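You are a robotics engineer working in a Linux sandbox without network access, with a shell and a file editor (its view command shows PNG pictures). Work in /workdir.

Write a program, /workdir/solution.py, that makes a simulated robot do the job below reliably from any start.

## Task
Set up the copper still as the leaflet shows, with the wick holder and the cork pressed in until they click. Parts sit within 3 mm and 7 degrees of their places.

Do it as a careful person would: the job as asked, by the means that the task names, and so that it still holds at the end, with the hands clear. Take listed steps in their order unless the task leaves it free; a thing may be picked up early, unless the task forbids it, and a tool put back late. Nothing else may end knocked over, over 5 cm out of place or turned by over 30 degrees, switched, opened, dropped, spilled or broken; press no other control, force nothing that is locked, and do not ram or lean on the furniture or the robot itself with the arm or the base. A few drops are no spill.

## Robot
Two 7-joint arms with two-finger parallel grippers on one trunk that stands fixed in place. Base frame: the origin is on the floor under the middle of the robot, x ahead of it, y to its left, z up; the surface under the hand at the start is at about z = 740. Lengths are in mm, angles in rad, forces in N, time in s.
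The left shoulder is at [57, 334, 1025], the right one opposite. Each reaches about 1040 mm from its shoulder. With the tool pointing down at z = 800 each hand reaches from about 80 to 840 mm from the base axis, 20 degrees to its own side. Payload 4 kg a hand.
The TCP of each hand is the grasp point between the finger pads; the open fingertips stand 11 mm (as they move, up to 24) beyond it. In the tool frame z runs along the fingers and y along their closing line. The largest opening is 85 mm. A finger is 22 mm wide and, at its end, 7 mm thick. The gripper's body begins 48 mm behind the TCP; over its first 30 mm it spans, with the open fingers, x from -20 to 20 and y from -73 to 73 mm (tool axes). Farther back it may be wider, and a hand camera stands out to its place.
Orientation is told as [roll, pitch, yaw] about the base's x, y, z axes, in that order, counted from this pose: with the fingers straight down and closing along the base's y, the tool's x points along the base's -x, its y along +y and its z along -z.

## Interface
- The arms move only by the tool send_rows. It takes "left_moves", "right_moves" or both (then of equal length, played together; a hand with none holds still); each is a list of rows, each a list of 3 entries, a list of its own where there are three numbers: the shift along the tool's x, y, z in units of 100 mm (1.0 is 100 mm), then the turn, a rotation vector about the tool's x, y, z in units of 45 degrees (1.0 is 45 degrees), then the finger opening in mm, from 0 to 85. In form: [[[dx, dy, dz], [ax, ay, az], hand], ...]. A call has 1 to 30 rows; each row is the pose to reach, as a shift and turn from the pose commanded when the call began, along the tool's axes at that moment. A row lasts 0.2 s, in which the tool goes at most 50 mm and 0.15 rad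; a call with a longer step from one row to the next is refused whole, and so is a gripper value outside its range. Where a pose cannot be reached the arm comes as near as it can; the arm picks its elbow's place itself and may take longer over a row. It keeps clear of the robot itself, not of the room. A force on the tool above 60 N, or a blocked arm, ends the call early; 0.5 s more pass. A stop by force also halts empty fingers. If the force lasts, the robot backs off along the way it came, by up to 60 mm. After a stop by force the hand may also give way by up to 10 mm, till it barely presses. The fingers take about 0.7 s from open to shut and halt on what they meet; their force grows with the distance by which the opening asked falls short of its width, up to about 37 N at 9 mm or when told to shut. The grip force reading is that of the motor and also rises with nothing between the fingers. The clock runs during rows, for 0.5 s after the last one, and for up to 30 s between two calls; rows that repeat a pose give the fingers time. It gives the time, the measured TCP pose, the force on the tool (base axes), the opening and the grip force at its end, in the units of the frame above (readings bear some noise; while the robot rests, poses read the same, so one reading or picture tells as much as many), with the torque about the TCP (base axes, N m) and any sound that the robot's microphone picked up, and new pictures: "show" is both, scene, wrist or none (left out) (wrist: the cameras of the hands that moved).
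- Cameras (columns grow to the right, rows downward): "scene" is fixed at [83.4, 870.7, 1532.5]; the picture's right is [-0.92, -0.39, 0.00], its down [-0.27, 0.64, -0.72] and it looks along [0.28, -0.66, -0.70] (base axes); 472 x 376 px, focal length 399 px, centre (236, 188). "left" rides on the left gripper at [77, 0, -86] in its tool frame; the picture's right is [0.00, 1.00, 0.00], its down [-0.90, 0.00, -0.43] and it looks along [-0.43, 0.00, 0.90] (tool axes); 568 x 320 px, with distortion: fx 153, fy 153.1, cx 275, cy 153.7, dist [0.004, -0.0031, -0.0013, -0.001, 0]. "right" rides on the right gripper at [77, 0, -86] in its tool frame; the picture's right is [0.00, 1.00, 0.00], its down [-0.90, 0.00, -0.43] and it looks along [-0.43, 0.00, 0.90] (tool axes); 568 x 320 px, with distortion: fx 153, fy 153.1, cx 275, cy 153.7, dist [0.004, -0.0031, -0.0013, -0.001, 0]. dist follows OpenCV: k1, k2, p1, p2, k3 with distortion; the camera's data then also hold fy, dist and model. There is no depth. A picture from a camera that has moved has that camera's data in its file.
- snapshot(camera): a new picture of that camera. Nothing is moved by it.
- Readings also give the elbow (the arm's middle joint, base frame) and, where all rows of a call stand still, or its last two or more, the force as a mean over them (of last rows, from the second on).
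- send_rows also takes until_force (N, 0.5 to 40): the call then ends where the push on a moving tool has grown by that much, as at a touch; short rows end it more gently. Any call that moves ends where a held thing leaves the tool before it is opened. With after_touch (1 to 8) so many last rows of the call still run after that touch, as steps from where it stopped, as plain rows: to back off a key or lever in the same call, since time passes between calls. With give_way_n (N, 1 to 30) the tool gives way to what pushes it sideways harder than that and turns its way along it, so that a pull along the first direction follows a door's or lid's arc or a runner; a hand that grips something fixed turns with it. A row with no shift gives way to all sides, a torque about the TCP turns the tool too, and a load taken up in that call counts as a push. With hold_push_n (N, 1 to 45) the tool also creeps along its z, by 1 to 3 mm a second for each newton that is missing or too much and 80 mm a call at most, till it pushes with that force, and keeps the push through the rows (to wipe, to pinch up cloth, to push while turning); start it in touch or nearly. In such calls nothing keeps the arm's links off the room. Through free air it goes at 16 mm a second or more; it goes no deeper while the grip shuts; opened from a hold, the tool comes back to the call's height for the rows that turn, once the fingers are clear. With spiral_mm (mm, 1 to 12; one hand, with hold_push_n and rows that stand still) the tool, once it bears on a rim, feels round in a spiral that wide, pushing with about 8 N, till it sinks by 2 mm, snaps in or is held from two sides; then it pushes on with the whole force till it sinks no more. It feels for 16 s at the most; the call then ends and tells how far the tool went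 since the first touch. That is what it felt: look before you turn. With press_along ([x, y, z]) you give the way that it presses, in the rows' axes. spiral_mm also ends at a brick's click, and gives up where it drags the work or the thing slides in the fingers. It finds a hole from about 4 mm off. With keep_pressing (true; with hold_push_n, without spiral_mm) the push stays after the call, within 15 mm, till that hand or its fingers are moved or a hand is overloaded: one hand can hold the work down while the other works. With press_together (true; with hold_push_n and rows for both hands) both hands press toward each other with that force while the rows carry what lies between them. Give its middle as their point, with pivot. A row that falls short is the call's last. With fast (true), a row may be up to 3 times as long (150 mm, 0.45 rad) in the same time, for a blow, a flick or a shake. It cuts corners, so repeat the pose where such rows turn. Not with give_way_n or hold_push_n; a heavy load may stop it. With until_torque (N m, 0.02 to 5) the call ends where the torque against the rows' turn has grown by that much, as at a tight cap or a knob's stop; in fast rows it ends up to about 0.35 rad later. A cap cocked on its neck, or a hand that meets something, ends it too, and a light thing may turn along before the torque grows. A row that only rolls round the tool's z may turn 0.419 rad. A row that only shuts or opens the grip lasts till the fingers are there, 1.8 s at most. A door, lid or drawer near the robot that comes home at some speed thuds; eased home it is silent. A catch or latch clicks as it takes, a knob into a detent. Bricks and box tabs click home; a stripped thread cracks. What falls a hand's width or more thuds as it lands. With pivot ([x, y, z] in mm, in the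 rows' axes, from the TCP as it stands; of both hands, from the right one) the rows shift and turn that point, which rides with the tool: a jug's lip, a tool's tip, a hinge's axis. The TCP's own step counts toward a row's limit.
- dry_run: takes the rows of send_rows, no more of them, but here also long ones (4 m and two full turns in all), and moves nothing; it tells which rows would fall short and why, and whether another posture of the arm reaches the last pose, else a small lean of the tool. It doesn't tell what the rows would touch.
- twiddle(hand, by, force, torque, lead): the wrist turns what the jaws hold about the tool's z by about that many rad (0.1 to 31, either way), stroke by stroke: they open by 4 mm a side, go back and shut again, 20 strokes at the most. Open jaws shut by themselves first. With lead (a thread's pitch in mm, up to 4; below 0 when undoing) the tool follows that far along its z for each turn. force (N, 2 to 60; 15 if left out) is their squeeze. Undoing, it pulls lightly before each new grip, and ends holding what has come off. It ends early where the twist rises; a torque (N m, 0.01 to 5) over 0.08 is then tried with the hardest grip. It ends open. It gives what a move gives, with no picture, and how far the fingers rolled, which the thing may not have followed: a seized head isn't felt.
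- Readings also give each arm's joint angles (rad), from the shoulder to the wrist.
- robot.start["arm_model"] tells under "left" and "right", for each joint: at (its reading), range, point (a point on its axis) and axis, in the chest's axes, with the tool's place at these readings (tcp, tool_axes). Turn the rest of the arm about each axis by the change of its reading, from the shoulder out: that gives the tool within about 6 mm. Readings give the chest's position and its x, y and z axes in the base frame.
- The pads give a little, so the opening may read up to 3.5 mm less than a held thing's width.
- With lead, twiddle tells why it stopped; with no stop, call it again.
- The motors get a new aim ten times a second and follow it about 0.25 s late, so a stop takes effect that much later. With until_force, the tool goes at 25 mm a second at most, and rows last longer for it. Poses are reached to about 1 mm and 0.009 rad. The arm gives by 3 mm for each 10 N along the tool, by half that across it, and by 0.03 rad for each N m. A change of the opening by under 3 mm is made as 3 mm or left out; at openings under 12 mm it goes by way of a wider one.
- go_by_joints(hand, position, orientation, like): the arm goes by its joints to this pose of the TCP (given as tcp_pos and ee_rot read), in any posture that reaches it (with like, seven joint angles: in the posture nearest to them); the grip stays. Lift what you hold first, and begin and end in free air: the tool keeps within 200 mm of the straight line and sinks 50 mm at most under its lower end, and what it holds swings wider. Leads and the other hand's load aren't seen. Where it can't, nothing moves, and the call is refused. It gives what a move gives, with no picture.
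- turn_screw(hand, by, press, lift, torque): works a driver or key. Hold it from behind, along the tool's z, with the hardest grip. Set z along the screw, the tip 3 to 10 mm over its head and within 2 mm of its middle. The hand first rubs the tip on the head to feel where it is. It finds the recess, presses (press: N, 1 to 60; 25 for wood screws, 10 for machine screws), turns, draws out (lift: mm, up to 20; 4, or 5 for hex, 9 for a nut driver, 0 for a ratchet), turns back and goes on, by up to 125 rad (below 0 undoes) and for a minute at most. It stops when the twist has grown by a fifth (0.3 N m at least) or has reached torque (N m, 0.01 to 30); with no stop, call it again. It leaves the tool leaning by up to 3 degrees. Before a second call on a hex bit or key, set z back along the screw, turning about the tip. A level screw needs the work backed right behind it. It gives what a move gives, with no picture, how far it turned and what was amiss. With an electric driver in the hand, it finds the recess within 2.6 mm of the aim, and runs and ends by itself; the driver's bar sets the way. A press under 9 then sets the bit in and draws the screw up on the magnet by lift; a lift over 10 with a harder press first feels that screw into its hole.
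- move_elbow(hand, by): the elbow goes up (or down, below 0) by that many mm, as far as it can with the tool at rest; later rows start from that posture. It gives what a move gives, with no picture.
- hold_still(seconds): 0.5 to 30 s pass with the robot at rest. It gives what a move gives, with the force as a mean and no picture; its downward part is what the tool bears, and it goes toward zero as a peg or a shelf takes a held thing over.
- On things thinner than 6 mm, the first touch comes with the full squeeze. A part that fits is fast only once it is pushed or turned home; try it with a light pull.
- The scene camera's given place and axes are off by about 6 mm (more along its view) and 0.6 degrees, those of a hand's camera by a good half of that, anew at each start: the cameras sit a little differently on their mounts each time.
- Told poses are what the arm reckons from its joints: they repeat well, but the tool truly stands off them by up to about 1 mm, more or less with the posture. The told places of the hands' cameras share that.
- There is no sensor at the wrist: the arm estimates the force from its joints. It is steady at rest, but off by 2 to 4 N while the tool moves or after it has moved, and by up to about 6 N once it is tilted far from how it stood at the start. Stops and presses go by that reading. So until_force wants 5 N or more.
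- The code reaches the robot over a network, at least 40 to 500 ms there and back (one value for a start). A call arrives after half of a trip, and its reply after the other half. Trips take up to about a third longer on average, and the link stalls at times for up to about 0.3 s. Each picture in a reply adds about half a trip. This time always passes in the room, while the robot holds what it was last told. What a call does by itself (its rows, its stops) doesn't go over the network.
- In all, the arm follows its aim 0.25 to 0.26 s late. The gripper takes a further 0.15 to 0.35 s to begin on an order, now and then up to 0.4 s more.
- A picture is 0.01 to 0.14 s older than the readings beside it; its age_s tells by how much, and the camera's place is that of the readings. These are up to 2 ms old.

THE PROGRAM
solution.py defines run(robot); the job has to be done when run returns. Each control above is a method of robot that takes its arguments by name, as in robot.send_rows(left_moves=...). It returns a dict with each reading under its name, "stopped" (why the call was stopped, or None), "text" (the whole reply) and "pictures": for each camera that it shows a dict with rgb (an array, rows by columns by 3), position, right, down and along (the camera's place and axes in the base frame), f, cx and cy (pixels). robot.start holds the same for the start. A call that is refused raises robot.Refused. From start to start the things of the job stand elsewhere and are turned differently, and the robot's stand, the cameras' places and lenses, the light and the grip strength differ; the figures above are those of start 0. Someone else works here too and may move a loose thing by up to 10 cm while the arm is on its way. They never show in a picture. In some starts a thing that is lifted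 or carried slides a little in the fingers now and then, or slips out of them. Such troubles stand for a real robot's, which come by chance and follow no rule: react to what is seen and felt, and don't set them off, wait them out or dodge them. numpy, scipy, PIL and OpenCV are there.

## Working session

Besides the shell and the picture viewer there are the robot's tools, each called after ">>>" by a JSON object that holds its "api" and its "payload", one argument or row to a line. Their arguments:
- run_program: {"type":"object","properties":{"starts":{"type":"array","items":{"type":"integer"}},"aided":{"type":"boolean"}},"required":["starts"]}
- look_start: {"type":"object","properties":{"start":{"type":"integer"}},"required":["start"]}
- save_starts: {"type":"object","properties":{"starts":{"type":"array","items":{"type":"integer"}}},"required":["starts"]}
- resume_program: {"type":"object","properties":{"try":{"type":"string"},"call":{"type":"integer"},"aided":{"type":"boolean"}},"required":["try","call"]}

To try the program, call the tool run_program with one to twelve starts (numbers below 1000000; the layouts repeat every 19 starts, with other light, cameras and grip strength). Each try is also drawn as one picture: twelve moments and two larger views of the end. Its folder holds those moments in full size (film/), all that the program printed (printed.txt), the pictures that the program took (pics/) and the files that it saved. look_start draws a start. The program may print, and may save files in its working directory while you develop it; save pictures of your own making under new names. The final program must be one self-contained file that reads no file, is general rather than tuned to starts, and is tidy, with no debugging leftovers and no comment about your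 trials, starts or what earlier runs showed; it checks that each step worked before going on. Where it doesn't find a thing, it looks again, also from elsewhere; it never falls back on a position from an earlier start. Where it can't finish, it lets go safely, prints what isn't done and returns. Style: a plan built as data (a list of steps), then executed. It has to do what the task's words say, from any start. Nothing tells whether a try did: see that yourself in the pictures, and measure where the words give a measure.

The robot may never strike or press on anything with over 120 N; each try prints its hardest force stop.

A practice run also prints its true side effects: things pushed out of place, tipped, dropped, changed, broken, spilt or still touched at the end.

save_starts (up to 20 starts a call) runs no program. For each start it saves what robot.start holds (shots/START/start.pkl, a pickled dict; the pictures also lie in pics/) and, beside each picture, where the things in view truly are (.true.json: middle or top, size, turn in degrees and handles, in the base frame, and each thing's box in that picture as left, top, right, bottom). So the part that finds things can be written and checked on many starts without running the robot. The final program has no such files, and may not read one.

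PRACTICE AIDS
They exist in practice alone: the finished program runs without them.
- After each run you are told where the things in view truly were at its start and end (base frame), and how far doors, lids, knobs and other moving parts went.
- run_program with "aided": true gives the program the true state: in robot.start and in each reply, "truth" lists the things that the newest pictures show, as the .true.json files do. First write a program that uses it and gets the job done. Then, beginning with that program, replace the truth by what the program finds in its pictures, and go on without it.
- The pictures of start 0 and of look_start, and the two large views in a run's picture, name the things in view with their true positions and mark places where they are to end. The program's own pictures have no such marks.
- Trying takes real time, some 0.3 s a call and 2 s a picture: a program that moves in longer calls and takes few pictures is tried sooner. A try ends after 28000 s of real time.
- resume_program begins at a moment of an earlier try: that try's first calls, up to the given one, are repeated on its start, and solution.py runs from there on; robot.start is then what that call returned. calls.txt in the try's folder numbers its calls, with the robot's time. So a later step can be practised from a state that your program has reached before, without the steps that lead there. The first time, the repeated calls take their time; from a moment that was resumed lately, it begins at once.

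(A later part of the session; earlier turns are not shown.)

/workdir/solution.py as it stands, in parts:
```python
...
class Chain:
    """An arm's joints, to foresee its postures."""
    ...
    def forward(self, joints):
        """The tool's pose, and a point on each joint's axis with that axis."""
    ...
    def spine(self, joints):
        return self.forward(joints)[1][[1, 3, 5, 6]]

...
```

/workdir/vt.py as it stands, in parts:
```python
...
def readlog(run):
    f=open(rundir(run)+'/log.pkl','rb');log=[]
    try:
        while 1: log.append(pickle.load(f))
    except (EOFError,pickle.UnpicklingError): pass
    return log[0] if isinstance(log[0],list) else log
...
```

```bash
cd /workdir && cat src/75_grasp.py && cat cl.py && cat dev/e12.py && cat dev/rec.py
```

```text
# ---------------------------------------------------------------- choosing how to take a part

@dataclass(eq=False)
class Hold:
    """One way of having a part in the fingers: the tool's pose in the part's frame, the part's width,
    and the middle and the length of the line along which the pads touch it."""
    cost: float
    shape: Shape
    tool: np.ndarray
    width: float
    pivot: np.ndarray
    contact: float

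    @cached_property
    def clean(self):
        """Whether nothing but the pads touches the part."""
        boxes = np.vstack([finger_boxes(self.width + 3), HAND_BOXES])
        return box_clearance(boxes, carry(inverse(self.tool), self.shape.points)) > 1

    def heft(self, place):
        """What it costs that the part's weight, which goes by its surface, tries to swing it between the pads."""
        lever = np.cross(self.shape.centre - self.pivot, place[2, :3]) @ self.tool[:3, 1]
        return (len(self.shape.points) * lever / self.contact / 4600) ** 2


@dataclass
class Berth:
    """Where a part is while it is taken or let go of, and how wide the fingers open there."""
    cost: float
    place: np.ndarray
    opening: float


@dataclass
class Transfer:
    """Which hand takes a part how, where from and where to."""
    cost: float
    hand: Hand
    hold: Hold
    start: Berth
    end: Berth


def family_of(shape, grip, axes):
    """The holds with these tool axes in which the pads get enough of a grip's line, the best first."""
    line, family = np.linspace(grip.start, grip.end, 60), []
    line, span = line[np.argsort(line @ axes[:, 2])], np.linalg.norm(line[-1] - line[0])
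    sideways = (line[-1] - line[0]) @ axes[:, 2] < span / 2
    step, along = 1.5 if span < 14 else 3.0, (line - line[0]) @ axes[:, 0] * sideways
    offsets = np.array(list(itertools.product(np.arange(along.min() - 12, along.max() + 13, step), (0,),
                                              np.arange(-3, 9 + min(span, 20), step))))
    x, _, z = np.moveaxis((line - line[0]) @ axes - offsets[:, None], -1, 0)
    touches = (np.abs(x) < PAD - 1) & (z < -1) & (z > -30)
    contacts = touches.mean(1) * span
    for i in np.flatnonzero(contacts > grip.least):
        aside, deep = x[i, touches[i]].mean(), -z[i, touches[i]].mean()
        cost = grip.doubt + 10 / contacts[i] + (aside / 8) ** 2 + 2 / deep + deep / 60
        tool = pose(line[0] + axes @ (offsets[i] - UP * fingertip(grip.width)), axes)
        family.append(Hold(cost, shape, tool, grip.width, line[touches[i]].mean(0), contacts[i]))
    return sorted(family, key=lambda hold: hold.cost)


@lru_cache(maxsize=None)
def holds_of(kind):
    """The ways of holding a part, in families that have the tool turned alike."""
    families = [family_of(kind.shape, grip, turn(grip.turned) @ tool_axes(flip, lean)) for grip in kind.grips
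                for flip in ((0, np.pi) if kind.period or not grip.leans else (0,))
                for lean in (np.arange(-12, 13) / 4 if grip.leans else (0,))]
    return [family for family in families if family]


def spins_of(kind, place):
    """The poses that a part at this place has when it is turned into itself."""
    if kind.period:
        return [place @ pose(yaw=yaw) for yaw in np.arange(0, WHOLE - 0.1, kind.period)]
    level, count = (np.arctan2(place[2, 1], place[2, 0]), 96) if tilt_of(place) > 0.1 else (-yaw_of(place), 36)
    return [place @ pose(yaw=level + yaw) for yaw in np.arange(count) * WHOLE / count]


@lru_cache(maxsize=None)
def hand_skin(width, opening):
    """Points on the open fingers; and on the whole hand, with the fingertips as they close to a width."""
    fingers = np.vstack([skin(*box, 4.0) for box in finger_boxes(opening)[[0, 1, 5, 6]]])
    coarse = np.vstack([finger_boxes(opening)[[2, 3, 4, 7, 8, 9]], HAND_BOXES]) + [[-3], [3]]
    others = [skin(*box, 4.0) for box in finger_boxes(width)[::5]] + [skin(*box, 12.0) for box in coarse]
    return len(fingers), np.vstack([fingers, *others]).T.astype(np.float32)


class Site:
    """A place where a part is to be taken or left, straight from above.  It keeps how high
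    the hand has to stay round it, for several clearances."""
    CLEARANCES, DREADS = (1.5, 3, 5, 8), (np.inf, 4.0, 1.0, 0.3, 0.0)
    SPAN = 330

    def __init__(self, room, thing, place, rise=50.0):
        self.kind, self.rise = KINDS[thing.name], rise
        self.places = np.array(spins_of(self.kind, place))
        self.corner = np.r_[place[:2, 3] - self.SPAN - 0.5, 0]
        others = self.relief(np.vstack([body.points + UP * 2 * body.margin for body in room.bodies([thing])]), 13)
        self.heights = np.stack([cv2.dilate(others, disc(c)).ravel() + c / 2.5 for c in self.CLEARANCES])
        self.own = cv2.dilate(self.relief(carry(place, thing.shape.points), 5), disc(1)).ravel()
        self.turns, self.strain, self.berth = map(lru_cache(maxsize=None), (self.turns, self.strain, self.berth))

    def relief(self, points, gap):
        """The greatest height of the points over each square millimetre, with narrow gaps closed."""
        heights = np.full((2 * self.SPAN,) * 2, TABLE, np.float32)
        cells = (points - self.corner)[:, :2].astype(int)
        within = ((cells >= 0) & (cells < 2 * self.SPAN)).all(1)
        np.maximum.at(heights, tuple(cells[within].T), points[within, 2].astype(np.float32))
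        return cv2.morphologyEx(heights, cv2.MORPH_CLOSE, np.ones((gap, gap)))

    def crowding(self, tool, width, opening):
        """What it costs that the hand comes near to things."""
        fingers, points = hand_skin(width, opening)
        x, y, z = np.float32(tool[:3, :3]) @ points + np.float32(tool[:3, 3] - self.corner)[:, None]
        cells = x.astype(int) * 2 * self.SPAN + y.astype(int)
        if (z[:fingers] < self.own.take(cells[:fingers])).any():
            return np.inf
        return self.DREADS[(z > self.heights.take(cells, axis=1, mode="clip")).all(1).sum()]

    def turns(self, hand, lead):
        """The part's spins that suit a family of holds, the likeliest first, with what their slants cost."""
        tools = self.places @ lead.tool
        outward = unit((tools[0, :3, 3] - hand.chain.shoulder) * (1, 1, 0))
        tilts, rolls = np.arccos(np.clip(-tools[:, 2, 2], -1, 1)), np.abs(tools[:, 2, 1])
        costs = 0.7 * tilts ** 2 + 0.1 * (1 - tools[:, :3, 0] @ outward) + 5 * rolls ** 2
        return [(costs[i], i) for i in np.argsort(costs) if tilts[i] < 1.65 and (rolls[i] < 0.55 or len(tools) == 1)]

    def strain(self, hand, lead, spin):
        """What the arm's posture costs for a family of holds, down there and above."""
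        tools = [shifted(self.places[spin] @ lead.tool, UP * up) for up in (self.rise, 0)]
        if not hand.chain.in_reach(tools[0]) or hand.clearance(tools[0], HAND_BOXES) < ROOMY + 2:
            return np.inf
        postures = [hand.chain.posture(tool) for tool in tools]
        for margin, cost in ((25, 0.0), (8, 2.5)):
            ease = min(hand.ease(joints, margin) for joints in postures)
            if ease > 0:
                return cost + 2 * max(0, 0.55 - ease) if ease > LEEWAY else np.inf
        return np.inf

    def berth(self, hand, lead, hold):
        """The best way for a hand to be here with a hold, or None."""
        best, limit = None, 8.0
        tips = carry(hold.tool, corners(finger_boxes(hold.width)[::5]).reshape(-1, 3))
        lowest = (self.places[:, 2, :3] @ tips.T).min(1) + self.places[:, 2, 3]
        for slant, spin in self.turns(hand, lead):
            if slant >= limit:
                break
            place = self.places[spin]
            base = slant + self.strain(hand, lead, spin) + hold.heft(place) if lowest[spin] > TABLE + 0.6 else np.inf
            for extra, pinch in ((6, 1.2), (10, 0.3), (15, 0.0)):
                if base + pinch < limit:
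                    opening = min(max(hold.width + extra, 14), 85)
                    cost = base + pinch + self.crowding(place @ hold.tool, hold.width, opening)
                    if cost < limit:
                        best, limit = Berth(cost, place, opening), cost - 0.03
        return best


def plan_transfer(hands, here, there, limit, backward=False):
    """The best way under the limit for one of the hands to bring a part from one site to another, or None.
    backward: the second site is the likelier one to rule a hold out."""
    best, options = None, []
    for family, hand in itertools.product(holds_of(here.kind), hands):
        turns = [site.turns(hand, family[0]) for site in (here, there)]
        if all(turns):
            whim = hand.failures // 2 * (1 + np.sin(1e3 * family[0].cost * hand.failures))      # after failures, try otherwise
            options.append((family[0].cost + turns[0][0][0] + turns[1][0][0] + whim, family, hand))
    for least, family, hand in sorted(options, key=first):
        sites, lead = (there, here) if backward else (here, there), family[0]
        if least >= limit or not all(any(site.strain(hand, lead, spin) < np.inf for _, spin in site.turns(hand, lead))
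                                     for site in sites):
            continue
        for hold in family:
            cost, berths = least + hold.cost - lead.cost, []
            for site in sites:
                berth = cost < limit and hold.clean and site.berth(hand, lead, hold)
                cost += berth.cost - site.turns(hand, lead)[0][0] if berth else np.inf
                berths.append(berth)
            if cost < limit:
                best, limit = Transfer(cost, hand, hold, *berths[::-1 if backward else 1]), 0.93 * cost
    return best


def free_spots(room, thing):
    """Open places on the table, those that are roomy and near to the thing first."""
    others = np.vstack([body.points[::3, :2] for body in room.bodies([thing])])
    low, high = np.sort(room.table, axis=0)[1:3] + np.outer((1, -1), (45, 70)) + np.outer((1, -1), (1, 1)) * thing.shape.reach
    grid = np.stack(np.meshgrid(*[np.arange(a, b, 25) for a, b in zip(low, high)]), -1).reshape(-1, 2)
    free = cKDTree(others).query(grid)[0] - thing.shape.reach
    worth = (np.minimum(free, 110) - np.linalg.norm(grid - thing.middle[:2], axis=1) / 8
             - np.maximum(np.linalg.norm(np.abs(grid) - (57, 250), axis=1) - 520, 0))
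    spots = []
    for i in np.argsort(-worth):
        if free[i] > 20 and len(spots) < 6 and all(np.linalg.norm(grid[i] - spot) > 90 for spot in spots):
            spots.append(grid[i])
    return spots


def stops_at(room, thing, spot, rest):
    """The sites on a spot of the table where a thing rests so, turned this way and that."""
    for yaw in np.arange(0, max(KINDS[thing.name].period_at(rest), 0.1), np.pi / 3):
        place = pose(yaw=yaw) @ rest
        yield Site(room, thing, shifted(place, (*(spot - carry(place, thing.shape.middle)[:2]), TABLE)))


def plan_tipping(hands, thing, here, tilts, limit):
    """The best way to set a thing down in the open at the first of these tilts that can be had, or None."""
    best, room = None, hands[0].room
    for tilt in tilts:
        for spot in free_spots(room, thing)[:4]:
            for stop in stops_at(room, thing, spot, tipped(thing.shape, tilt)):
                best = plan_transfer(hands, here, stop, 0.9 * best.cost if best else limit) or best
        if best:
            break
    return best


def plan_relay(hands, thing, here, there, limit):
    """The best way to set a thing down in the open so that it can be brought on from there, or None.
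    With no site to bring it to, it is to be stood up on the spot."""
    best, room = None, hands[0].room
    like_now = sorted(here.kind.steady, key=lambda rest: abs(tilt_of(rest) - min(tilt_of(thing.pose), np.pi / 2)))
    for rest, spot in itertools.product(like_now, free_spots(room, thing)):
        goal = there or next(stops_at(room, thing, spot, np.eye(4)))
        for stop in stops_at(room, thing, spot, rest):
            relay = plan_transfer(hands, here, stop, limit - 1.5)
            onward = relay and plan_transfer(hands, stop, goal, limit - relay.cost, backward=True)
            if onward:
                best, limit = relay, 0.9 * (relay.cost + onward.cost)
                best.total = relay.cost + onward.cost  # DEV
        if best:
            return best
    return None


def plan_handover(hands, thing, here, there, limit):
    """The best way to hold a thing upright in the air, clear of the board, for the other hand to bring it on."""
    best, room = None, hands[0].room
    spots = itertools.product((360, 440, 520), (-150, 0, 150))
    for spot in sorted(spots, key=lambda spot: -np.linalg.norm(room.things["board"].middle[:2] - spot)):
        for yaw in np.arange(4) * np.pi / 2:
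            meeting = Site(room, thing, pose((*spot, TABLE + 220), yaw=yaw))
            meeting.own[:] = TABLE      # a finger may be under the thing, as it leaves backward
            offer = plan_transfer(hands, here, meeting, limit - 1.5, backward=True)
            onward = offer and plan_transfer([offer.hand.other], meeting, there, limit - offer.cost)
            if onward and np.linalg.norm(offer.hold.pivot - onward.hold.pivot) > 45:
                best, limit = offer, 0.9 * (offer.cost + onward.cost)
        if best:
            return best
    return None
# python3 cl.py RUN from to : list calls
from vt import *
log=readlog(sys.argv[1]);n=0;lo,hi=int(sys.argv[2]),int(sys.argv[3])
np.set_printoptions(precision=1,floatmode='fixed')
for name,k,r in log:
    if name=='note':
        if lo<=n<=hi and (len(sys.argv)>4 or k['what']!='hold'): print('   #',k['line'][:130])
        continue
    n+=name!='start'
    if lo<=n<=hi and name!='snapshot':
        h='left' if 'left_moves' in k or k.get('hand')=='left' else 'right';rows=k.get(h+'_moves',[])
        print(n,name[:6],h[0],len(rows),{a:b for a,b in k.items() if a in('until_force','hold_push_n','spiral_mm')},(np.array(rows[-1][0])*100 if rows else ''),'->',np.array(r[h+'_tcp_pos']),'F',np.array(r[h+'_force']),'g',r[h+'_finger_gap'],'t',r['t'],(r['stopped'] or '')[:45],[l for l in r['text'].split('\n') if l.startswith('heard') or 'reach' in l])


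# the pipe alone: dropped, then put back into its rack
def run(robot):
    import traceback
    global ATTEMPTS
    ATTEMPTS=6
    t0=_time.process_time();rec=Rec(robot);c=Builder(rec);rec.crew=c
    try:
        c.survey();room=c.room;step=next(s for s in PLAN if s.part=='pipe');PLAN[:]=[step]
        c.nominal=lambda name: room.things['pipe rack'].pose@pose((0,0,21))
        def measure(hand,step,facing):
            rack=room.things['pipe rack'];shots=[hand.look_at(carry(rack.pose,(x,0,40)),150,0.0,facing) for x in (-50,60)]
            rack.put(fit(rack.shape,rack.pose,shots,3*ON_TABLE+.03*TURNING,c.others(rack),WIDE)[0]);return c.nominal('pipe')
        c.measure=measure;c.sight_board=lambda *a:None;c.take_stock=lambda *a:None
        for cycle in range(3):
            mode=(2,0,1)[cycle] if _K%3 else (1,0,2)[cycle]
            note('END','cycle',cycle,'mode',mode)
            thing=room.things['pipe'];here=Site(room,thing,thing.pose);hand=plan_transfer(c.hands,here,here,15).hand
            c.locate(hand,thing,None);here=Site(room,thing,thing.pose);plan=plan_transfer([hand],here,here,20)
            c.fitted.clear();c.pick(thing,plan)
            if mode==1: hand.follow(list(filter(hand.chain.in_reach,between(hand.aim,shifted(hand.aim,UP*_rng.uniform(30,150)),30))))
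            if mode==2:
                spot=free_spots(room,thing)[0];goal=shifted(hand.aim,np.r_[spot-thing.middle[:2],_rng.uniform(60,110)])
                with contextlib.suppress(Trouble): hand.travel(goal)
            a=_rng.uniform(0,WHOLE);kick=np.array([np.cos(a),np.sin(a),0])*(2,6,6)[mode]
            hand.load=None;hand.opening=25;hand.send([shifted(hand.aim,kick*i+UP*i) for i in (1,2,3,4)]);hand.send([shifted(hand.aim,UP*25)]);hand.grip(0)
            note('TROUBLE','injected drop pipe from',round(thing.body.low[2]-TABLE));room.lose(thing)
            c.carry_out(step);note('END','recovered',rec.last['t'])
    except Exception as e: note('END',repr(e),'' if isinstance(e,Trouble) else traceback.format_exc())
    note('END','cpu',round(_time.process_time()-t0),'t',rec.last['t'])


import pickle as _pk, time as _time
np.set_printoptions(precision=1, suppress=True, linewidth=200, floatmode='fixed')
_REC=[None]
class Rec:
    """records all calls"""
    def __init__(s,robot):
        s._r=robot;s.start=robot.start;s.Refused=robot.Refused;s.tag='';s.f=open('log.pkl','wb');s.last=robot.start;s.n=0;s.put(('start',{},robot.start));_REC[0]=s;s.crew=None;s.txt=open('notes.txt','w')
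    def put(s,x): _pk.dump(x,s.f);s.f.flush()
    def __getattr__(s,n):
        f=getattr(s._r,n)
        def g(**kw):
            t=_time.time();r=f(**kw);r['real']=_time.time()-t;r['tag']=s.tag;s.n+=1
            if 'left_tcp_pos' not in r: s.put((n,kw,{**{k:v for k,v in s.last.items() if k.startswith(('left_','right_','t'))},**r,'noread':1}))
            else: s.last=r;s.put((n,kw,r))
            return r
        return g
def state_of(c):
    return dict(fix={h.name:h.mount.fix for h in c.hands},table=c.room.table,things={k:t.pose for k,t in c.room.things.items()},opening={h.name:h.opening for h in c.hands},home={h.name:h.is_parked for h in c.hands},loads={h.name:(h.load.name,h.hold,c.plan.hold.pivot) for h in c.hands if h.load})
def note(*a,**k):
    s=_REC[0]
    if not s: return
    line=' '.join(str(x) for x in (s.n,)+a);print(line,file=s.txt,flush=True)
    if a[0] in('TROUBLE','seek','END','slip'): print(line)
    s.put(('note',dict(k,line=line,what=a[0],state=state_of(s.crew) if s.crew and s.crew.room else None),{}))
def said(r): return [l for l in r["text"].split("\n") if not l.startswith(("left_", "right_", "chest", "t:","left j","right j"))]
import os as _os
_K=int((_os.getcwd().split('start')+['0'])[1]);_rng=np.random.default_rng(_K)
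def OFFSET(): return np.zeros(3)
```

```bash
cd /workdir && export OMP_NUM_THREADS=1 OPENBLAS_NUM_THREADS=1; python3 cl.py 024_start571 144 158; echo; python3 cl.py 024_start576 226 238; echo; python3 cl.py 024_start582 144 160; python3 cl.py 024_start582 218 228
```

```text
145 send_r l 4 {} [ 58.7   0.0 -12.3] -> [ 384.9 -150.6 1097.4] F [ 1.3 -0.7 -0.3] g 85.2 t 336.7  []
   # 146 sight pipe 0.72 [ 0.1 -1.3  0.0] -0.6
   # 146 plan  left [1.5 1.7 1.6] tilts [35.0 33.0] w 10 25 25
147 send_r l 23 {} [-103.0   90.7   53.0] -> [ 500.9  -60.2 1088.5] F [ 1.6 -0.4 -0.1] g 25.2 t 349.6  []
148 send_r l 19 {} [ 69.4 118.7  43.7] -> [ 399.5 -147.3 1036.1] F [ 1.6  1.4 -0.4] g 25.2 t 354.1  []
   # 149 hover 0.61 [ 1.9 -0.2 -1.2]
150 send_r l 4 {'until_force': 9} [ 9.5 -6.7 16.3] -> [ 399.1 -147.8 1015.7] F [ 1.0  0.4 -0.2] g 25.2 t 355.9  []
151 send_r l 1 {} [0.0 0.0 0.0] -> [ 399.2 -147.8 1016.0] F [ 1.0 -0.4  0.3] g 10.5 t 357.3  []
   # 151 grip [ 0.1 -0.1  0.5] [ 0.0 -0.0  0.2] gap 0.5 [ 1.0 -0.4  0.3]
   # 151 gripped
152 send_r r 1 {} [0.0 0.0 0.0] -> [ 328.2 -170.9 1005.5] F [-1.5  4.4 -1.3] g 30.3 t 358.6  []
153 send_r r 8 {} [  0.0   0.0 -80.0] -> [ 337.6 -227.4 1010.9] F [-1.9  4.1  0.5] g 30.3 t 360.9 stopped in row 8 (right hand): the arm was bl []
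   # 153 TROUBLE the right arm was stopped: stopped in row 8 (right hand): the arm was blocked (forearm on something outside); the comm
154 send_r l 2 {} [ -7.1   5.0 -12.2] -> [ 399.6 -147.3 1030.7] F [ 1.1 -0.2 -1.2] g 10.5 t 362.2  []
155 send_r r 16 {} [ -4.7 -59.2 -62.8] -> [ 337.2 -227.7 1011.2] F [-2.4  4.7 -1.2] g 30.3 t 363.3 stopped in row 2 (right hand): the arm was bl []
   # 155 TROUBLE the right arm was stopped: stopped in row 2 (right hand): the arm was blocked (forearm on something outside); the comm
156 send_r l 4 {} [-26.0  18.5 -44.8] -> [ 399.2 -147.5 1084.8] F [ 2.1  0.0 -4.5] g 10.5 t 364.8  []
157 send_r r 16 {} [ -4.5 -58.5 -62.9] -> [ 334.6 -228.2 1013.0] F [-3.2  2.7  0.8] g 30.3 t 366.0 stopped in row 2 (right hand): the arm was bl []
   # 157 TROUBLE the right arm was stopped: stopped in row 2 (right hand): the arm was blocked (forearm on something outside); the comm
158 send_r l 1 {} [-4.7  3.4 -8.1] -> [ 399.2 -146.7 1094.5] F [ 1.0  0.1 -2.2] g 10.5 t 366.9  []

227 send_r l 1 {} [43.1 -0.0 13.3] -> [ 339.9 -151.7 1063.4] F [-2.6 -0.5  0.2] g 85.1 t 483.3  []
   # 228 sight pipe 0.66 [0.4 1.0 0.0] -0.6
   # 228 plan  left [0.8 0.5 0.7] tilts [45.0 43.0] w 10 25 25
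229 send_r l 6 {} [-14.8  -3.2  24.8] -> [ 329.1 -147.7 1037.2] F [-2.2 -1.1  0.0] g 25.3 t 487.6  []
   # 230 hover 0.65 [-0.5 -0.4 -0.5]
231 send_r l 4 {'until_force': 9} [-14.0  -1.3  14.2] -> [ 329.0 -148.4 1016.3] F [-1.1 -2.1  1.5] g 25.3 t 489.1  []
232 send_r l 1 {} [0.0 0.0 0.0] -> [ 328.9 -148.3 1016.4] F [-1.0 -2.3  1.6] g 10.4 t 490.5  []
   # 232 grip [-0.1 -0.4  0.8] [-0.1 -0.5  0.7] gap 0.4 [-1.0 -2.3  1.6]
   # 232 gripped
233 send_r r 1 {} [0.0 0.0 0.0] -> [ 392.5 -170.1 1005.2] F [3.2 1.0 2.1] g 30.4 t 492.0  []
234 send_r r 8 {} [  0.0   0.0 -80.0] -> [ 377.2 -204.1 1008.6] F [ 2.8 -0.1  2.5] g 30.4 t 494.8 stopped in row 8 (right hand): the arm was bl []
   # 234 TROUBLE the right arm was stopped: stopped in row 8 (right hand): the arm was blocked (forearm on something outside); the comm
235 send_r l 13 {} [ 126.2   11.3 -127.8] -> [ 330.0 -147.8 1195.8] F [-1.5 -0.4 -1.3] g 10.4 t 498.2  []
236 send_r r 23 {} [-27.9 -93.9 -77.3] -> [ 349.4 -278.4 1105.2] F [1.3 0.7 1.1] g 30.4 t 503.7  []
237 send_r r 6 {} [-7.0  5.2 36.1] -> [ 344.5 -290.3 1070.3] F [1.4 1.8 0.0] g 30.4 t 505.5  []
238 go_by_ r 0 {}  -> [ 662.8 -247.3 1444.0] F [-2.0  0.1  1.7] g 30.4 t 508.9  []
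   # 238 TROUBLE put back 

144 send_r l 23 {} [-176.4  -31.8 -331.8] -> [ 402.6    0.7 1070.5] F [-1.0 -0.4 -1.5] g 85.2 t 401.1  []
145 send_r l 5 {} [ 42.1 -85.0   9.5] -> [ 359.1   85.9 1070.0] F [-1.1 -0.4 -0.4] g 85.2 t 402.9  []
146 go_by_ l 0 {}  -> [ 359.4   85.4 1070.2] F [-0.8  0.6 -1.0] g 85.2 t 406.0  []
148 send_r l 5 {} [ 41.0  -0.0 -19.2] -> [ 360.0  123.4 1095.2] F [-1.0 -0.7 -0.4] g 85.2 t 408.6  []
   # 149 sight pipe 0.68 [-0.6  0.2  0.0] 0.3
   # 149 TROUBLE the pipe lies otherwise than it seemed
150 send_r r 10 {} [  11.5 -139.5   -1.6] -> [ 341.6  190.5 1138.7] F [  3.7   0.0 -21.9] g 10.8 t 416.8  []
151 send_r l 23 {} [ 191.9  -16.0 -119.1] -> [ 355.7  171.2 1130.5] F [ 0.0 -1.3  1.8] g 85.7 t 419.5 stopped in row 9 (right hand): the arm was bl []
   # 151 TROUBLE the left arm was stopped: stopped in row 9 (right hand): the arm was blocked; the commanded pose is now the measured o
152 send_r l 1 {} [-2.9 -0.1 -9.6] -> [ 353.3  167.4 1139.5] F [-2.2 -0.7 -1.0] g 85.2 t 420.6  []
153 go_by_ l 0 {}  -> [ 356.0  170.9 1140.4] F [-1.9 -0.7 -0.4] g 85.2 t 421.7  []
154 send_r l 23 {} [ 190.3 -144.5   17.8] -> [ 350.3  306.7 1096.3] F [-1.6 -0.7 -1.7] g 85.2 t 425.6 stopped in row 15 (right hand): the arm was b []
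   # 154 TROUBLE the left arm was stopped: stopped in row 15 (right hand): the arm was blocked (hand on the other arm); the commanded p
155 send_r l 1 {} [ -0.9   0.2 -10.0] -> [ 350.6  305.7 1106.7] F [-1.3 -0.2 -0.9] g 85.2 t 426.6  []
   # 155 TROUBLE go_by_joints was refused: it found no way there; nothing moved
156 send_r l 1 {} [ -1.0   0.2 -10.4] -> [ 350.7  305.8 1118.0] F [-1.7 -0.3  0.2] g 85.2 t 428.0  []
157 go_by_ l 0 {}  -> [ 350.3  306.7 1116.4] F [-1.3 -0.2 -0.1] g 85.2 t 429.0  []
158 send_r l 9 {} [-55.2 -73.0  50.5] -> [ 344.7  400.6 1069.8] F [-1.4 -0.9 -0.3] g 85.2 t 431.8  []
159 go_by_ l 0 {}  -> [ 650.6  476.8 1443.8] F [0.1 1.2 0.0] g 85.2 t 435.4  []
   # 159 TROUBLE put back 
160 send_r r 23 {} [627.1 219.3  26.8] -> [ 529.9 -314.9  907.8] F [-2.6 -0.9 -0.1] g 10.3 t 442.8  []
218 send_r l 9 {} [ 62.1  12.8 -12.7] -> [ 337.7 -163.6 1096.2] F [-2.3 -0.4  0.8] g 85.2 t 613.2  []
   # 219 sight pipe 0.65 [-0.3 -0.5  0.0] 0.0
   # 219 plan  left [1.5 1.6 1.4] tilts [34.0 33.0] w 10 25 25
220 send_r l 8 {} [79.3 16.7 32.0] -> [ 398.6 -149.2 1036.0] F [-1.9 -1.1  1.1] g 24.7 t 618.6  []
   # 221 hover 0.65 [ 0.2 -0.5 -0.3]
222 send_r l 4 {'until_force': 9} [ 9.5 -6.1 16.5] -> [ 399.0 -149.2 1015.2] F [-2.5 -0.3  0.3] g 24.7 t 620.8  []
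223 send_r l 1 {} [0.0 0.0 0.0] -> [ 398.9 -149.3 1015.1] F [-2.7 -0.6  0.5] g 10.3 t 622.3  []
   # 223 grip [0.2 0.4 0.3] [0.1 0.4 0.4] gap 0.3 [-2.7 -0.6  0.5]
   # 223 gripped
224 send_r r 1 {} [0.0 0.0 0.0] -> [ 329.3 -170.0 1005.8] F [ 0.7  0.8 -0.5] g 30.0 t 623.9  []
225 send_r r 8 {} [ -0.0   0.0 -80.0] -> [ 354.8 -235.1 1010.8] F [ 0.0  0.4 -0.6] g 30.0 t 626.6 stopped in row 8 (right hand): the arm was bl []
   # 225 TROUBLE the right arm was stopped: stopped in row 8 (right hand): the arm was blocked (forearm on something outside); the comm
   # 225 END Trouble('the right arm was stopped: stopped in row 8 (right hand): the arm was blocked (forearm on something outside); the
   # 225 END cpu 163 t 626.6
```

```bash
cd /workdir && export OMP_NUM_THREADS=1 OPENBLAS_NUM_THREADS=1; cat st.py; cat src/50_room.py; cat > t121.py <<'EOF'
from vt import *
import solution as S
np.set_printoptions(precision=2,suppress=True,linewidth=200)
for run,ns in (('024_start571',(152,153,155)),('024_start576',(233,234)),('024_start582',(224,225))):
    log=readlog(run);n=0
    start=log[0][2]
    ch=S.Chain(start['arm_model']['right'],np.array(start['chest position']))
    for name,k,r in log:
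        if name=='note':continue
        n+=name!='start'
        if n in ns and name!='start':
            j=np.array(r['right_joint angles']);print(run,n,j,r['right_elbow'],r['stopped']);print(ch.spine(j).round(), ch.forward(j)[0][:3,2])
EOF
python3 t121.py
```

```text
# a Builder on the fake robot in the state of a note of a run
from t24 import *
from nv import shape_of
def crew_at(run,n0):
    log=readlog(run);n=0
    for name,k,r in log:
        if name=='note':
            if k['state']: st=k['state']
            if n>=n0: break
        else: n+=name!='start'
    f,c=prep(int(run.split('start')[1])%19);s=f.start=log[0][2];f.r.update(s);f.r['stopped']=None
    for h in c.hands:
        h.chain=f.ch[h.name]=Chain(s['arm_model'][h.name],np.array(s['chest position']));h.settle_elbow(h.home)
    c.know_table(st['table']);R=c.room;R.floor=TABLE+15
    for nm,p in st['things'].items(): R.add(Thing(nm,shape_of(nm),p,8*(nm=='leaflet')))
    for s in PLAN:
        if s.part in R.things and np.linalg.norm((R.things[s.part].pose-c.nominal(s.part))[:3,3])<6: c.fitted.append(s.part);c.unracked.add(s.part)
    return f,c
step_of=lambda n:next(s for s in PLAN if s.part==n)


# ---------------------------------------------------------------- the room

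FAR = 30.0           # clearances are not told apart beyond this
TALLEST = 100.0      # no part stands higher on the table


class Trouble(Exception):
    """A step did not go as it should."""


class Refusal(Trouble):
    """The robot would not do as it was told."""


class Obstacle:
    """Points to keep away from, by a margin more than from others."""

    def __init__(self, points, margin=0.0):
        self.points, self.margin = np.asarray(points, np.float32), margin
        self.low, self.high = self.points.min(0) - margin, self.points.max(0) + margin

    def near(self, low, high):
        return (self.low < high + FAR).all() and (self.high > low - FAR).all()


class Thing:
    """A shape at its place in the room."""

    def __init__(self, name, shape, place, margin=0.0):
        self.name, self.shape, self.margin = name, shape, margin
        self.put(place)

    def put(self, place):
        self.pose, self.middle = place, carry(place, self.shape.middle)
        self.body = Obstacle(carry(place, self.shape.points), self.margin)


def box_clearance(boxes, points):
    """The least distance from boxes to points, below 0 where a point is inside one."""
    points = points[((points > boxes[:, 0].min(0) - FAR) & (points < boxes[:, 1].max(0) + FAR)).all(1)]
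    if not len(points):
        return FAR
    outside = [np.abs(points[:, k, None] - boxes[:, :, k].mean(1)) - np.ptp(boxes[:, :, k], axis=1) / 2
               for k in range(3)]
    return np.maximum(np.maximum(outside[0], outside[1]), outside[2]).min()


class Room:
    """The table, the walls to its right and behind it, and the things on it that are not in a hand."""

    def __init__(self, table):
        self.table, self.things = table, {}
        self.missing = {}             # the things that are to be looked for, and where they were last
        self.floor = TABLE + 280      # all that has not been found yet is taken to be lower than this
        self.perches = []             # or else to lie on top of other things, within these obstacles
        sides = [(a + b) / 2 for a, b in zip(table, np.roll(table, 1, axis=0))]
        outward = unit(sides - table.mean(0))
        self.walls = [(outward[i], outward[i] @ sides[i]) for i in (outward[:, 1].argmin(), outward[:, 0].argmax())]

    def add(self, thing):
        self.things[thing.name] = thing
        self.missing.pop(thing.name, None)

    def lose(self, thing):
        self.things.pop(thing.name, None)
        self.missing[thing.name] = thing.middle
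        self.floor = max(self.floor, TABLE + min(2 * thing.shape.reach, TALLEST))

    def bodies(self, skip=()):
        return [thing.body for thing in self.things.values() if thing not in skip] + self.perches

    def wall_clearance(self, points):
        sill = np.where(points[:, 2] > TABLE + 230, 28, 8)
        return min((offset - points[:, :2] @ normal - sill).min() for normal, offset in self.walls)

    def clearance(self, tool, boxes, obstacles, floor):
        """How far boxes that ride with the tool stay from the walls and these obstacles, and thrice
        how far from the floor's height."""
        points = carry(tool, corners(boxes).reshape(-1, 3))
        low, high, back = points.min(0), points.max(0), inverse(tool).astype(np.float32)
        least = min(FAR, 3 * (low[2] - floor), self.wall_clearance(points))
        for obstacle in obstacles:
            if least > 0 and obstacle.near(low, high):
                local = obstacle.points @ back[:3, :3].T + back[:3, 3]
                grown = np.float32(boxes + [[-obstacle.margin], [obstacle.margin]])
                least = min(least, box_clearance(grown, local))
        return least

    def arm_clearance(self, spine, obstacles, radius=52.0):
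        """The same for an arm that runs through these points."""
        least = min(FAR, self.wall_clearance(spine) - radius)
        for start, end in zip(spine, spine[1:]):
            low, high, along = np.minimum(start, end) - radius, np.maximum(start, end) + radius, end - start
            for obstacle in obstacles:
                if obstacle.near(low, high):
                    offsets = obstacle.points - start
                    offsets -= np.outer(np.clip(offsets @ along / (along @ along), 0, 1), along)
                    least = min(least, np.sqrt((offsets ** 2).sum(1).min()) - radius - obstacle.margin)
        return least
024_start571 152 [-0.43  0.80 -0.04  2.12 -0.93  1.66  1.46] [332.9, -460.0, 1317.9] None
[[  58.00 -335.00 1025.00]
 [ 333.00 -460.00 1318.00]
 [ 403.00 -471.00 1012.00]
 [ 363.00 -309.00 1008.00]] [-0.24  0.97 -0.02]
024_start571 153 [-0.52  0.83 -0.02  2.00 -0.83  1.78  1.40] [325.8, -486.9, 1310.0] stopped in row 8 (right hand): the arm was blocked (forearm on something outside); the commanded pose is now the measured one
[[  57.00 -335.00 1025.00]
 [ 326.00 -488.00 1310.00]
 [ 418.00 -527.00 1012.00]
 [ 375.00 -365.00 1011.00]] [-0.26  0.97 -0.00]
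024_start571 155 [-0.51  0.82 -0.02  1.99 -0.82  1.78  1.40] [324.8, -486.0, 1312.1] stopped in row 2 (right hand): the arm was blocked (forearm on something outside); the commanded pose is now the measured one
[[  57.00 -335.00 1025.00]
 [ 325.00 -486.00 1312.00]
 [ 421.00 -525.00 1015.00]
 [ 376.00 -364.00 1013.00]] [-0.27  0.96 -0.01]
024_start576 233 [-0.51  0.79 -0.05  2.27 -1.23  1.55  1.40] [316.9, -480.0, 1322.2] None
[[  57.00 -335.00 1025.00]
 [ 317.00 -480.00 1323.00]
 [ 349.00 -476.00 1010.00]
 [ 373.00 -311.00 1008.00]] [ 0.14  0.99 -0.01]
024_start576 234 [-0.59  0.79 -0.02  2.23 -1.11  1.61  1.37] [305.1, -500.0, 1322.0] stopped in row 8 (right hand): the arm was blocked (forearm on something outside); the commanded pose is now the measured one
[[  57.00 -335.00 1025.00]
 [ 304.00 -500.00 1323.00]
 [ 342.00 -512.00 1011.00]
 [ 361.00 -346.00 1010.00]] [ 0.11  0.99 -0.01]
024_start582 224 [-0.50  0.84 -0.27  1.99 -0.82  1.61  1.27] [330.9, -485.0, 1307.0] None
[[  58.00 -335.00 1025.00]
 [ 331.00 -485.00 1307.00]
 [ 449.00 -456.00 1016.00]
 [ 384.00 -302.00 1011.00]] [-0.39  0.92 -0.03]
024_start582 225 [-0.58  0.88 -0.24  1.81 -0.73  1.77  1.21] [326.9, -511.9, 1295.0] stopped in row 8 (right hand): the arm was blocked (forearm on something outside); the commanded pose is now the measured one
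[[  57.00 -335.00 1025.00]
 [ 327.00 -512.00 1295.00]
 [ 479.00 -519.00 1019.00]
 [ 412.00 -365.00 1015.00]] [-0.40  0.92 -0.03]
```

```bash
cd /workdir && export OMP_NUM_THREADS=1 OPENBLAS_NUM_THREADS=1; python3 cl.py 024_start572 226 243 | cut -c1-260; echo; python3 cl.py 024_start585 156 168| cut -c1-260; python3 cl.py 024_start585 200 209| cut -c1-260
```

```text
226 send_r l 17 {} [-350.7  -20.0 -417.5] -> [ 360.4  209.4 1071.8] F [ 1.9  0.1 -1.5] g 30.4 t 546.7  []
228 send_r l 5 {} [ 41.0   0.0 -19.2] -> [ 360.9  171.0 1096.7] F [ 3.5 -1.6 -0.4] g 30.4 t 548.7  []
   # 229 sight pipe 0.62 [-0.2 -0.4  0.0] 0.1
   # 229 plan  left [0.8 0.7 3.0] tilts [44.0 43.0] w 10 25 25
230 send_r l 10 {} [19.3 -1.0 55.6] -> [ 361.6  176.2 1037.7] F [-0.5  1.3 -1.8] g 25.5 t 556.0  []
   # 231 hover 0.52 [-0.1  0.2 -0.0]
232 send_r l 4 {'until_force': 9} [-13.9  -0.9  14.3] -> [ 361.0  176.0 1018.5] F [-0.2  1.6  0.2] g 25.5 t 557.6  []
233 send_r l 1 {} [0.0 0.0 0.0] -> [ 360.9  176.1 1018.4] F [-1.0  1.5  1.2] g 10.4 t 558.8  []
   # 233 grip [ 0.2  0.2 -0.6] [ 0.1  0.2 -0.6] gap 0.4 [-1.0  1.5  1.2]
   # 233 gripped
234 send_r r 1 {} [0.0 0.0 0.0] -> [ 340.7  109.1 1004.3] F [ 0.9 -1.7  1.6] g 30.4 t 560.1  []
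235 send_r r 9 {} [  0.0   0.0 -80.0] -> [ 260.0  109.8 1005.1] F [ 2.7 -3.8  0.6] g 30.4 t 562.5  []
236 send_r r 23 {} [-257.3   52.4   99.9] -> [ 282.6   86.8 1004.2] F [-1.0 -1.4  0.7] g 30.4 t 564.0  ["right hand out of reach, approached as far as the arm can: row 2 (row 2: the arm would meet the robot's body; short by 24.0 mm and 0.087 rad)"]
   # 236 TROUBLE the right arm was stopped: out of reach
237 send_r l 12 {} [ 114.7    7.2 -118.4] -> [ 361.0  176.1 1183.2] F [-1.4  1.7 -4.7] g 10.4 t 567.2  []
238 send_r r 23 {} [-246.1   80.7   64.8] -> [ 282.5   87.0 1004.1] F [-0.8 -1.5  0.7] g 30.4 t 568.6  ["right hand out of reach, approached as far as the arm can: row 1 (row 1: the arm would meet the robot's body; short by 27.0 mm and 0.105 rad)"]
   # 238 TROUBLE the right arm was stopped: out of reach
239 send_r l 7 {} [ 62.7   3.9 -64.6] -> [ 360.6  176.0 1273.4] F [-0.5  0.8 -2.9] g 10.4 t 570.7  []
240 send_r r 23 {} [-246.2   80.4   65.5] -> [ 282.5   87.0 1004.1] F [-1.1 -1.5  1.0] g 30.4 t 572.0  ["right hand out of reach, approached as far as the arm can: row 1 (row 1: the arm would meet the robot's body; short by 27.0 mm and 0.105 rad)"]
   # 240 TROUBLE the right arm was stopped: out of reach
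241 send_r r 23 {} [-246.2   80.4   65.5] -> [ 282.5   87.0 1004.1] F [-1.0 -1.5  0.7] g 30.4 t 573.4  ["right hand out of reach, approached as far as the arm can: row 1 (row 1: the arm would meet the robot's body; short by 27.0 mm and 0.105 rad)"]
   # 241 TROUBLE the right arm was stopped: out of reach
242 send_r r 23 {} [-246.2   80.4   65.5] -> [ 282.5   87.0 1004.1] F [-0.9 -1.5  0.9] g 30.4 t 574.8  ["right hand out of reach, approached as far as the arm can: row 1 (row 1: the arm would meet the robot's body; short by 27.0 mm and 0.105 rad)"]
   # 242 TROUBLE the right arm was stopped: out of reach
243 send_r r 23 {} [-246.2   80.4   65.5] -> [ 282.5   87.0 1004.1] F [-1.1 -1.4  0.9] g 30.4 t 576.1  ["right hand out of reach, approached as far as the arm can: row 1 (row 1: the arm would meet the robot's body; short by 27.0 mm and 0.105 rad)"]
   # 243 TROUBLE the right arm was stopped: out of reach
   # 243 END Trouble('the right arm was stopped: out of reach') 
   # 243 END cpu 159 t 576.1

157 send_r r 22 {} [  2.2 -30.8  16.4] -> [ 815.7 -391.4  878.4] F [ 0.5  0.2 -1.6] g 0.0 t 349.1  []
159 send_r r 23 {} [ -56.8 -210.4  -29.0] -> [ 604.7 -328.7  880.1] F [ 1.4 -1.2 -1.2] g 0.0 t 355.2  []
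160 send_r r 8 {} [  90.9 -205.9  -51.8] -> [ 833.1 -366.7  892.9] F [ 0.1 -0.1 -2.0] g 0.0 t 357.7  []
   # 161 leaning 0.52 0.52
   # 161 examine pipe 0.52 [ 833.2 -364.5  750.1] moved [0.2 1.3 0.0] tilt [90.0 90.0  1.0]
162 send_r r 23 {} [123.5 307.1 -84.6] -> [ 768.9 -353.7  889.5] F [ 1.6 -1.5 -3.9] g 0.0 t 369.6 stopped in row 5 (right hand): the arm was bl []
   # 162 TROUBLE the right arm was stopped: stopped in row 5 (right hand): the arm was blocked; the commanded pose is now the measured 
163 send_r r 1 {} [-6.7 -0.1 -7.4] -> [ 769.5 -352.8  897.8] F [ 0.8 -1.2 -3.0] g 0.0 t 370.6  []
164 go_by_ r 0 {}  -> [ 769.0 -353.3  898.7] F [ 0.7 -1.2 -3.0] g 0.0 t 371.6  []
165 send_r r 23 {} [ 33.2 205.4  10.0] -> [ 735.7 -346.2  896.7] F [ 1.3 -1.0 -3.2] g 0.0 t 373.2 stopped in row 3 (right hand): the arm was bl []
   # 165 TROUBLE the right arm was stopped: stopped in row 3 (right hand): the arm was blocked; the commanded pose is now the measured 
166 send_r r 1 {} [-6.6 -0.1 -7.5] -> [ 735.8 -346.4  906.4] F [ 0.1 -1.6 -3.3] g 0.0 t 374.2  []
167 go_by_ r 0 {}  -> [ 736.0 -346.3  906.6] F [ 0.1 -1.6 -3.0] g 0.0 t 375.3  []
168 send_r r 23 {} [ 15.4 158.2  35.8] -> [ 579.5 -321.2  869.0] F [-0.7 -1.3  2.4] g 0.0 t 381.1  []
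201 send_r r 23 {} [ 10.2 -61.3 -10.7] -> [ 783.2 -392.0  895.1] F [-1.1 -0.3  2.3] g 16.0 t 501.2  []
203 send_r r 23 {} [  7.2 -40.5   5.6] -> [ 771.3 -352.6  888.8] F [ 0.4 -1.2 -2.2] g 16.0 t 507.4  []
204 send_r r 2 {} [-12.6 -66.8   5.5] -> [ 837.7 -363.7  891.4] F [ 1.6 -0.4 -2.5] g 16.0 t 508.5  []
   # 205 leaning 0.5 0.53
   # 205 examine pipe 0.5 [ 838.9 -363.8  750.1] moved [ 0.3 -1.3  0.0] tilt [90.0 90.0  1.0]
206 send_r r 23 {} [-139.1  613.4 -120.2] -> [ 338.4   -6.6 1075.3] F [ 0.2 -2.1  2.3] g 16.0 t 524.7  []
207 send_r r 23 {} [426.0 479.6 -47.0] -> [ 341.5   -9.7 1074.0] F [ 0.8 -1.8  1.5] g 16.0 t 525.9  ['right hand out of reach, approached as far as the arm can: row 2 (row 2: joint 6 at its end (1 is at the shoulder); short by 28.0 mm and 0.105 rad)']
   # 207 TROUBLE the right arm was stopped: out of reach
208 send_r r 1 {} [-5.8  0.0 -8.1] -> [ 341.4   -9.8 1076.5] F [-0.2 -2.0  1.6] g 16.0 t 526.9  ['right hand out of reach, approached as far as the arm can: row 1 (row 1: joint 6 at its end (1 is at the shoulder); short by 7.0 mm and 0.0 rad)']
   # 208 TROUBLE the right arm was stopped: out of reach
209 send_r r 1 {} [-5.8 -0.1 -8.2] -> [ 341.3  -10.0 1079.9] F [ 0.6 -0.2  0.9] g 16.0 t 527.9  ['right hand out of reach, approached as far as the arm can: row 1 (row 1: joint 6 at its end (1 is at the shoulder); short by 7.0 mm and 0.0 rad)']
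   # 209 TROUBLE the right arm was stopped: out of reach
   # 209 END Trouble('the right arm was stopped: out of reach') 
   # 209 END cpu 184 t 527.9
```

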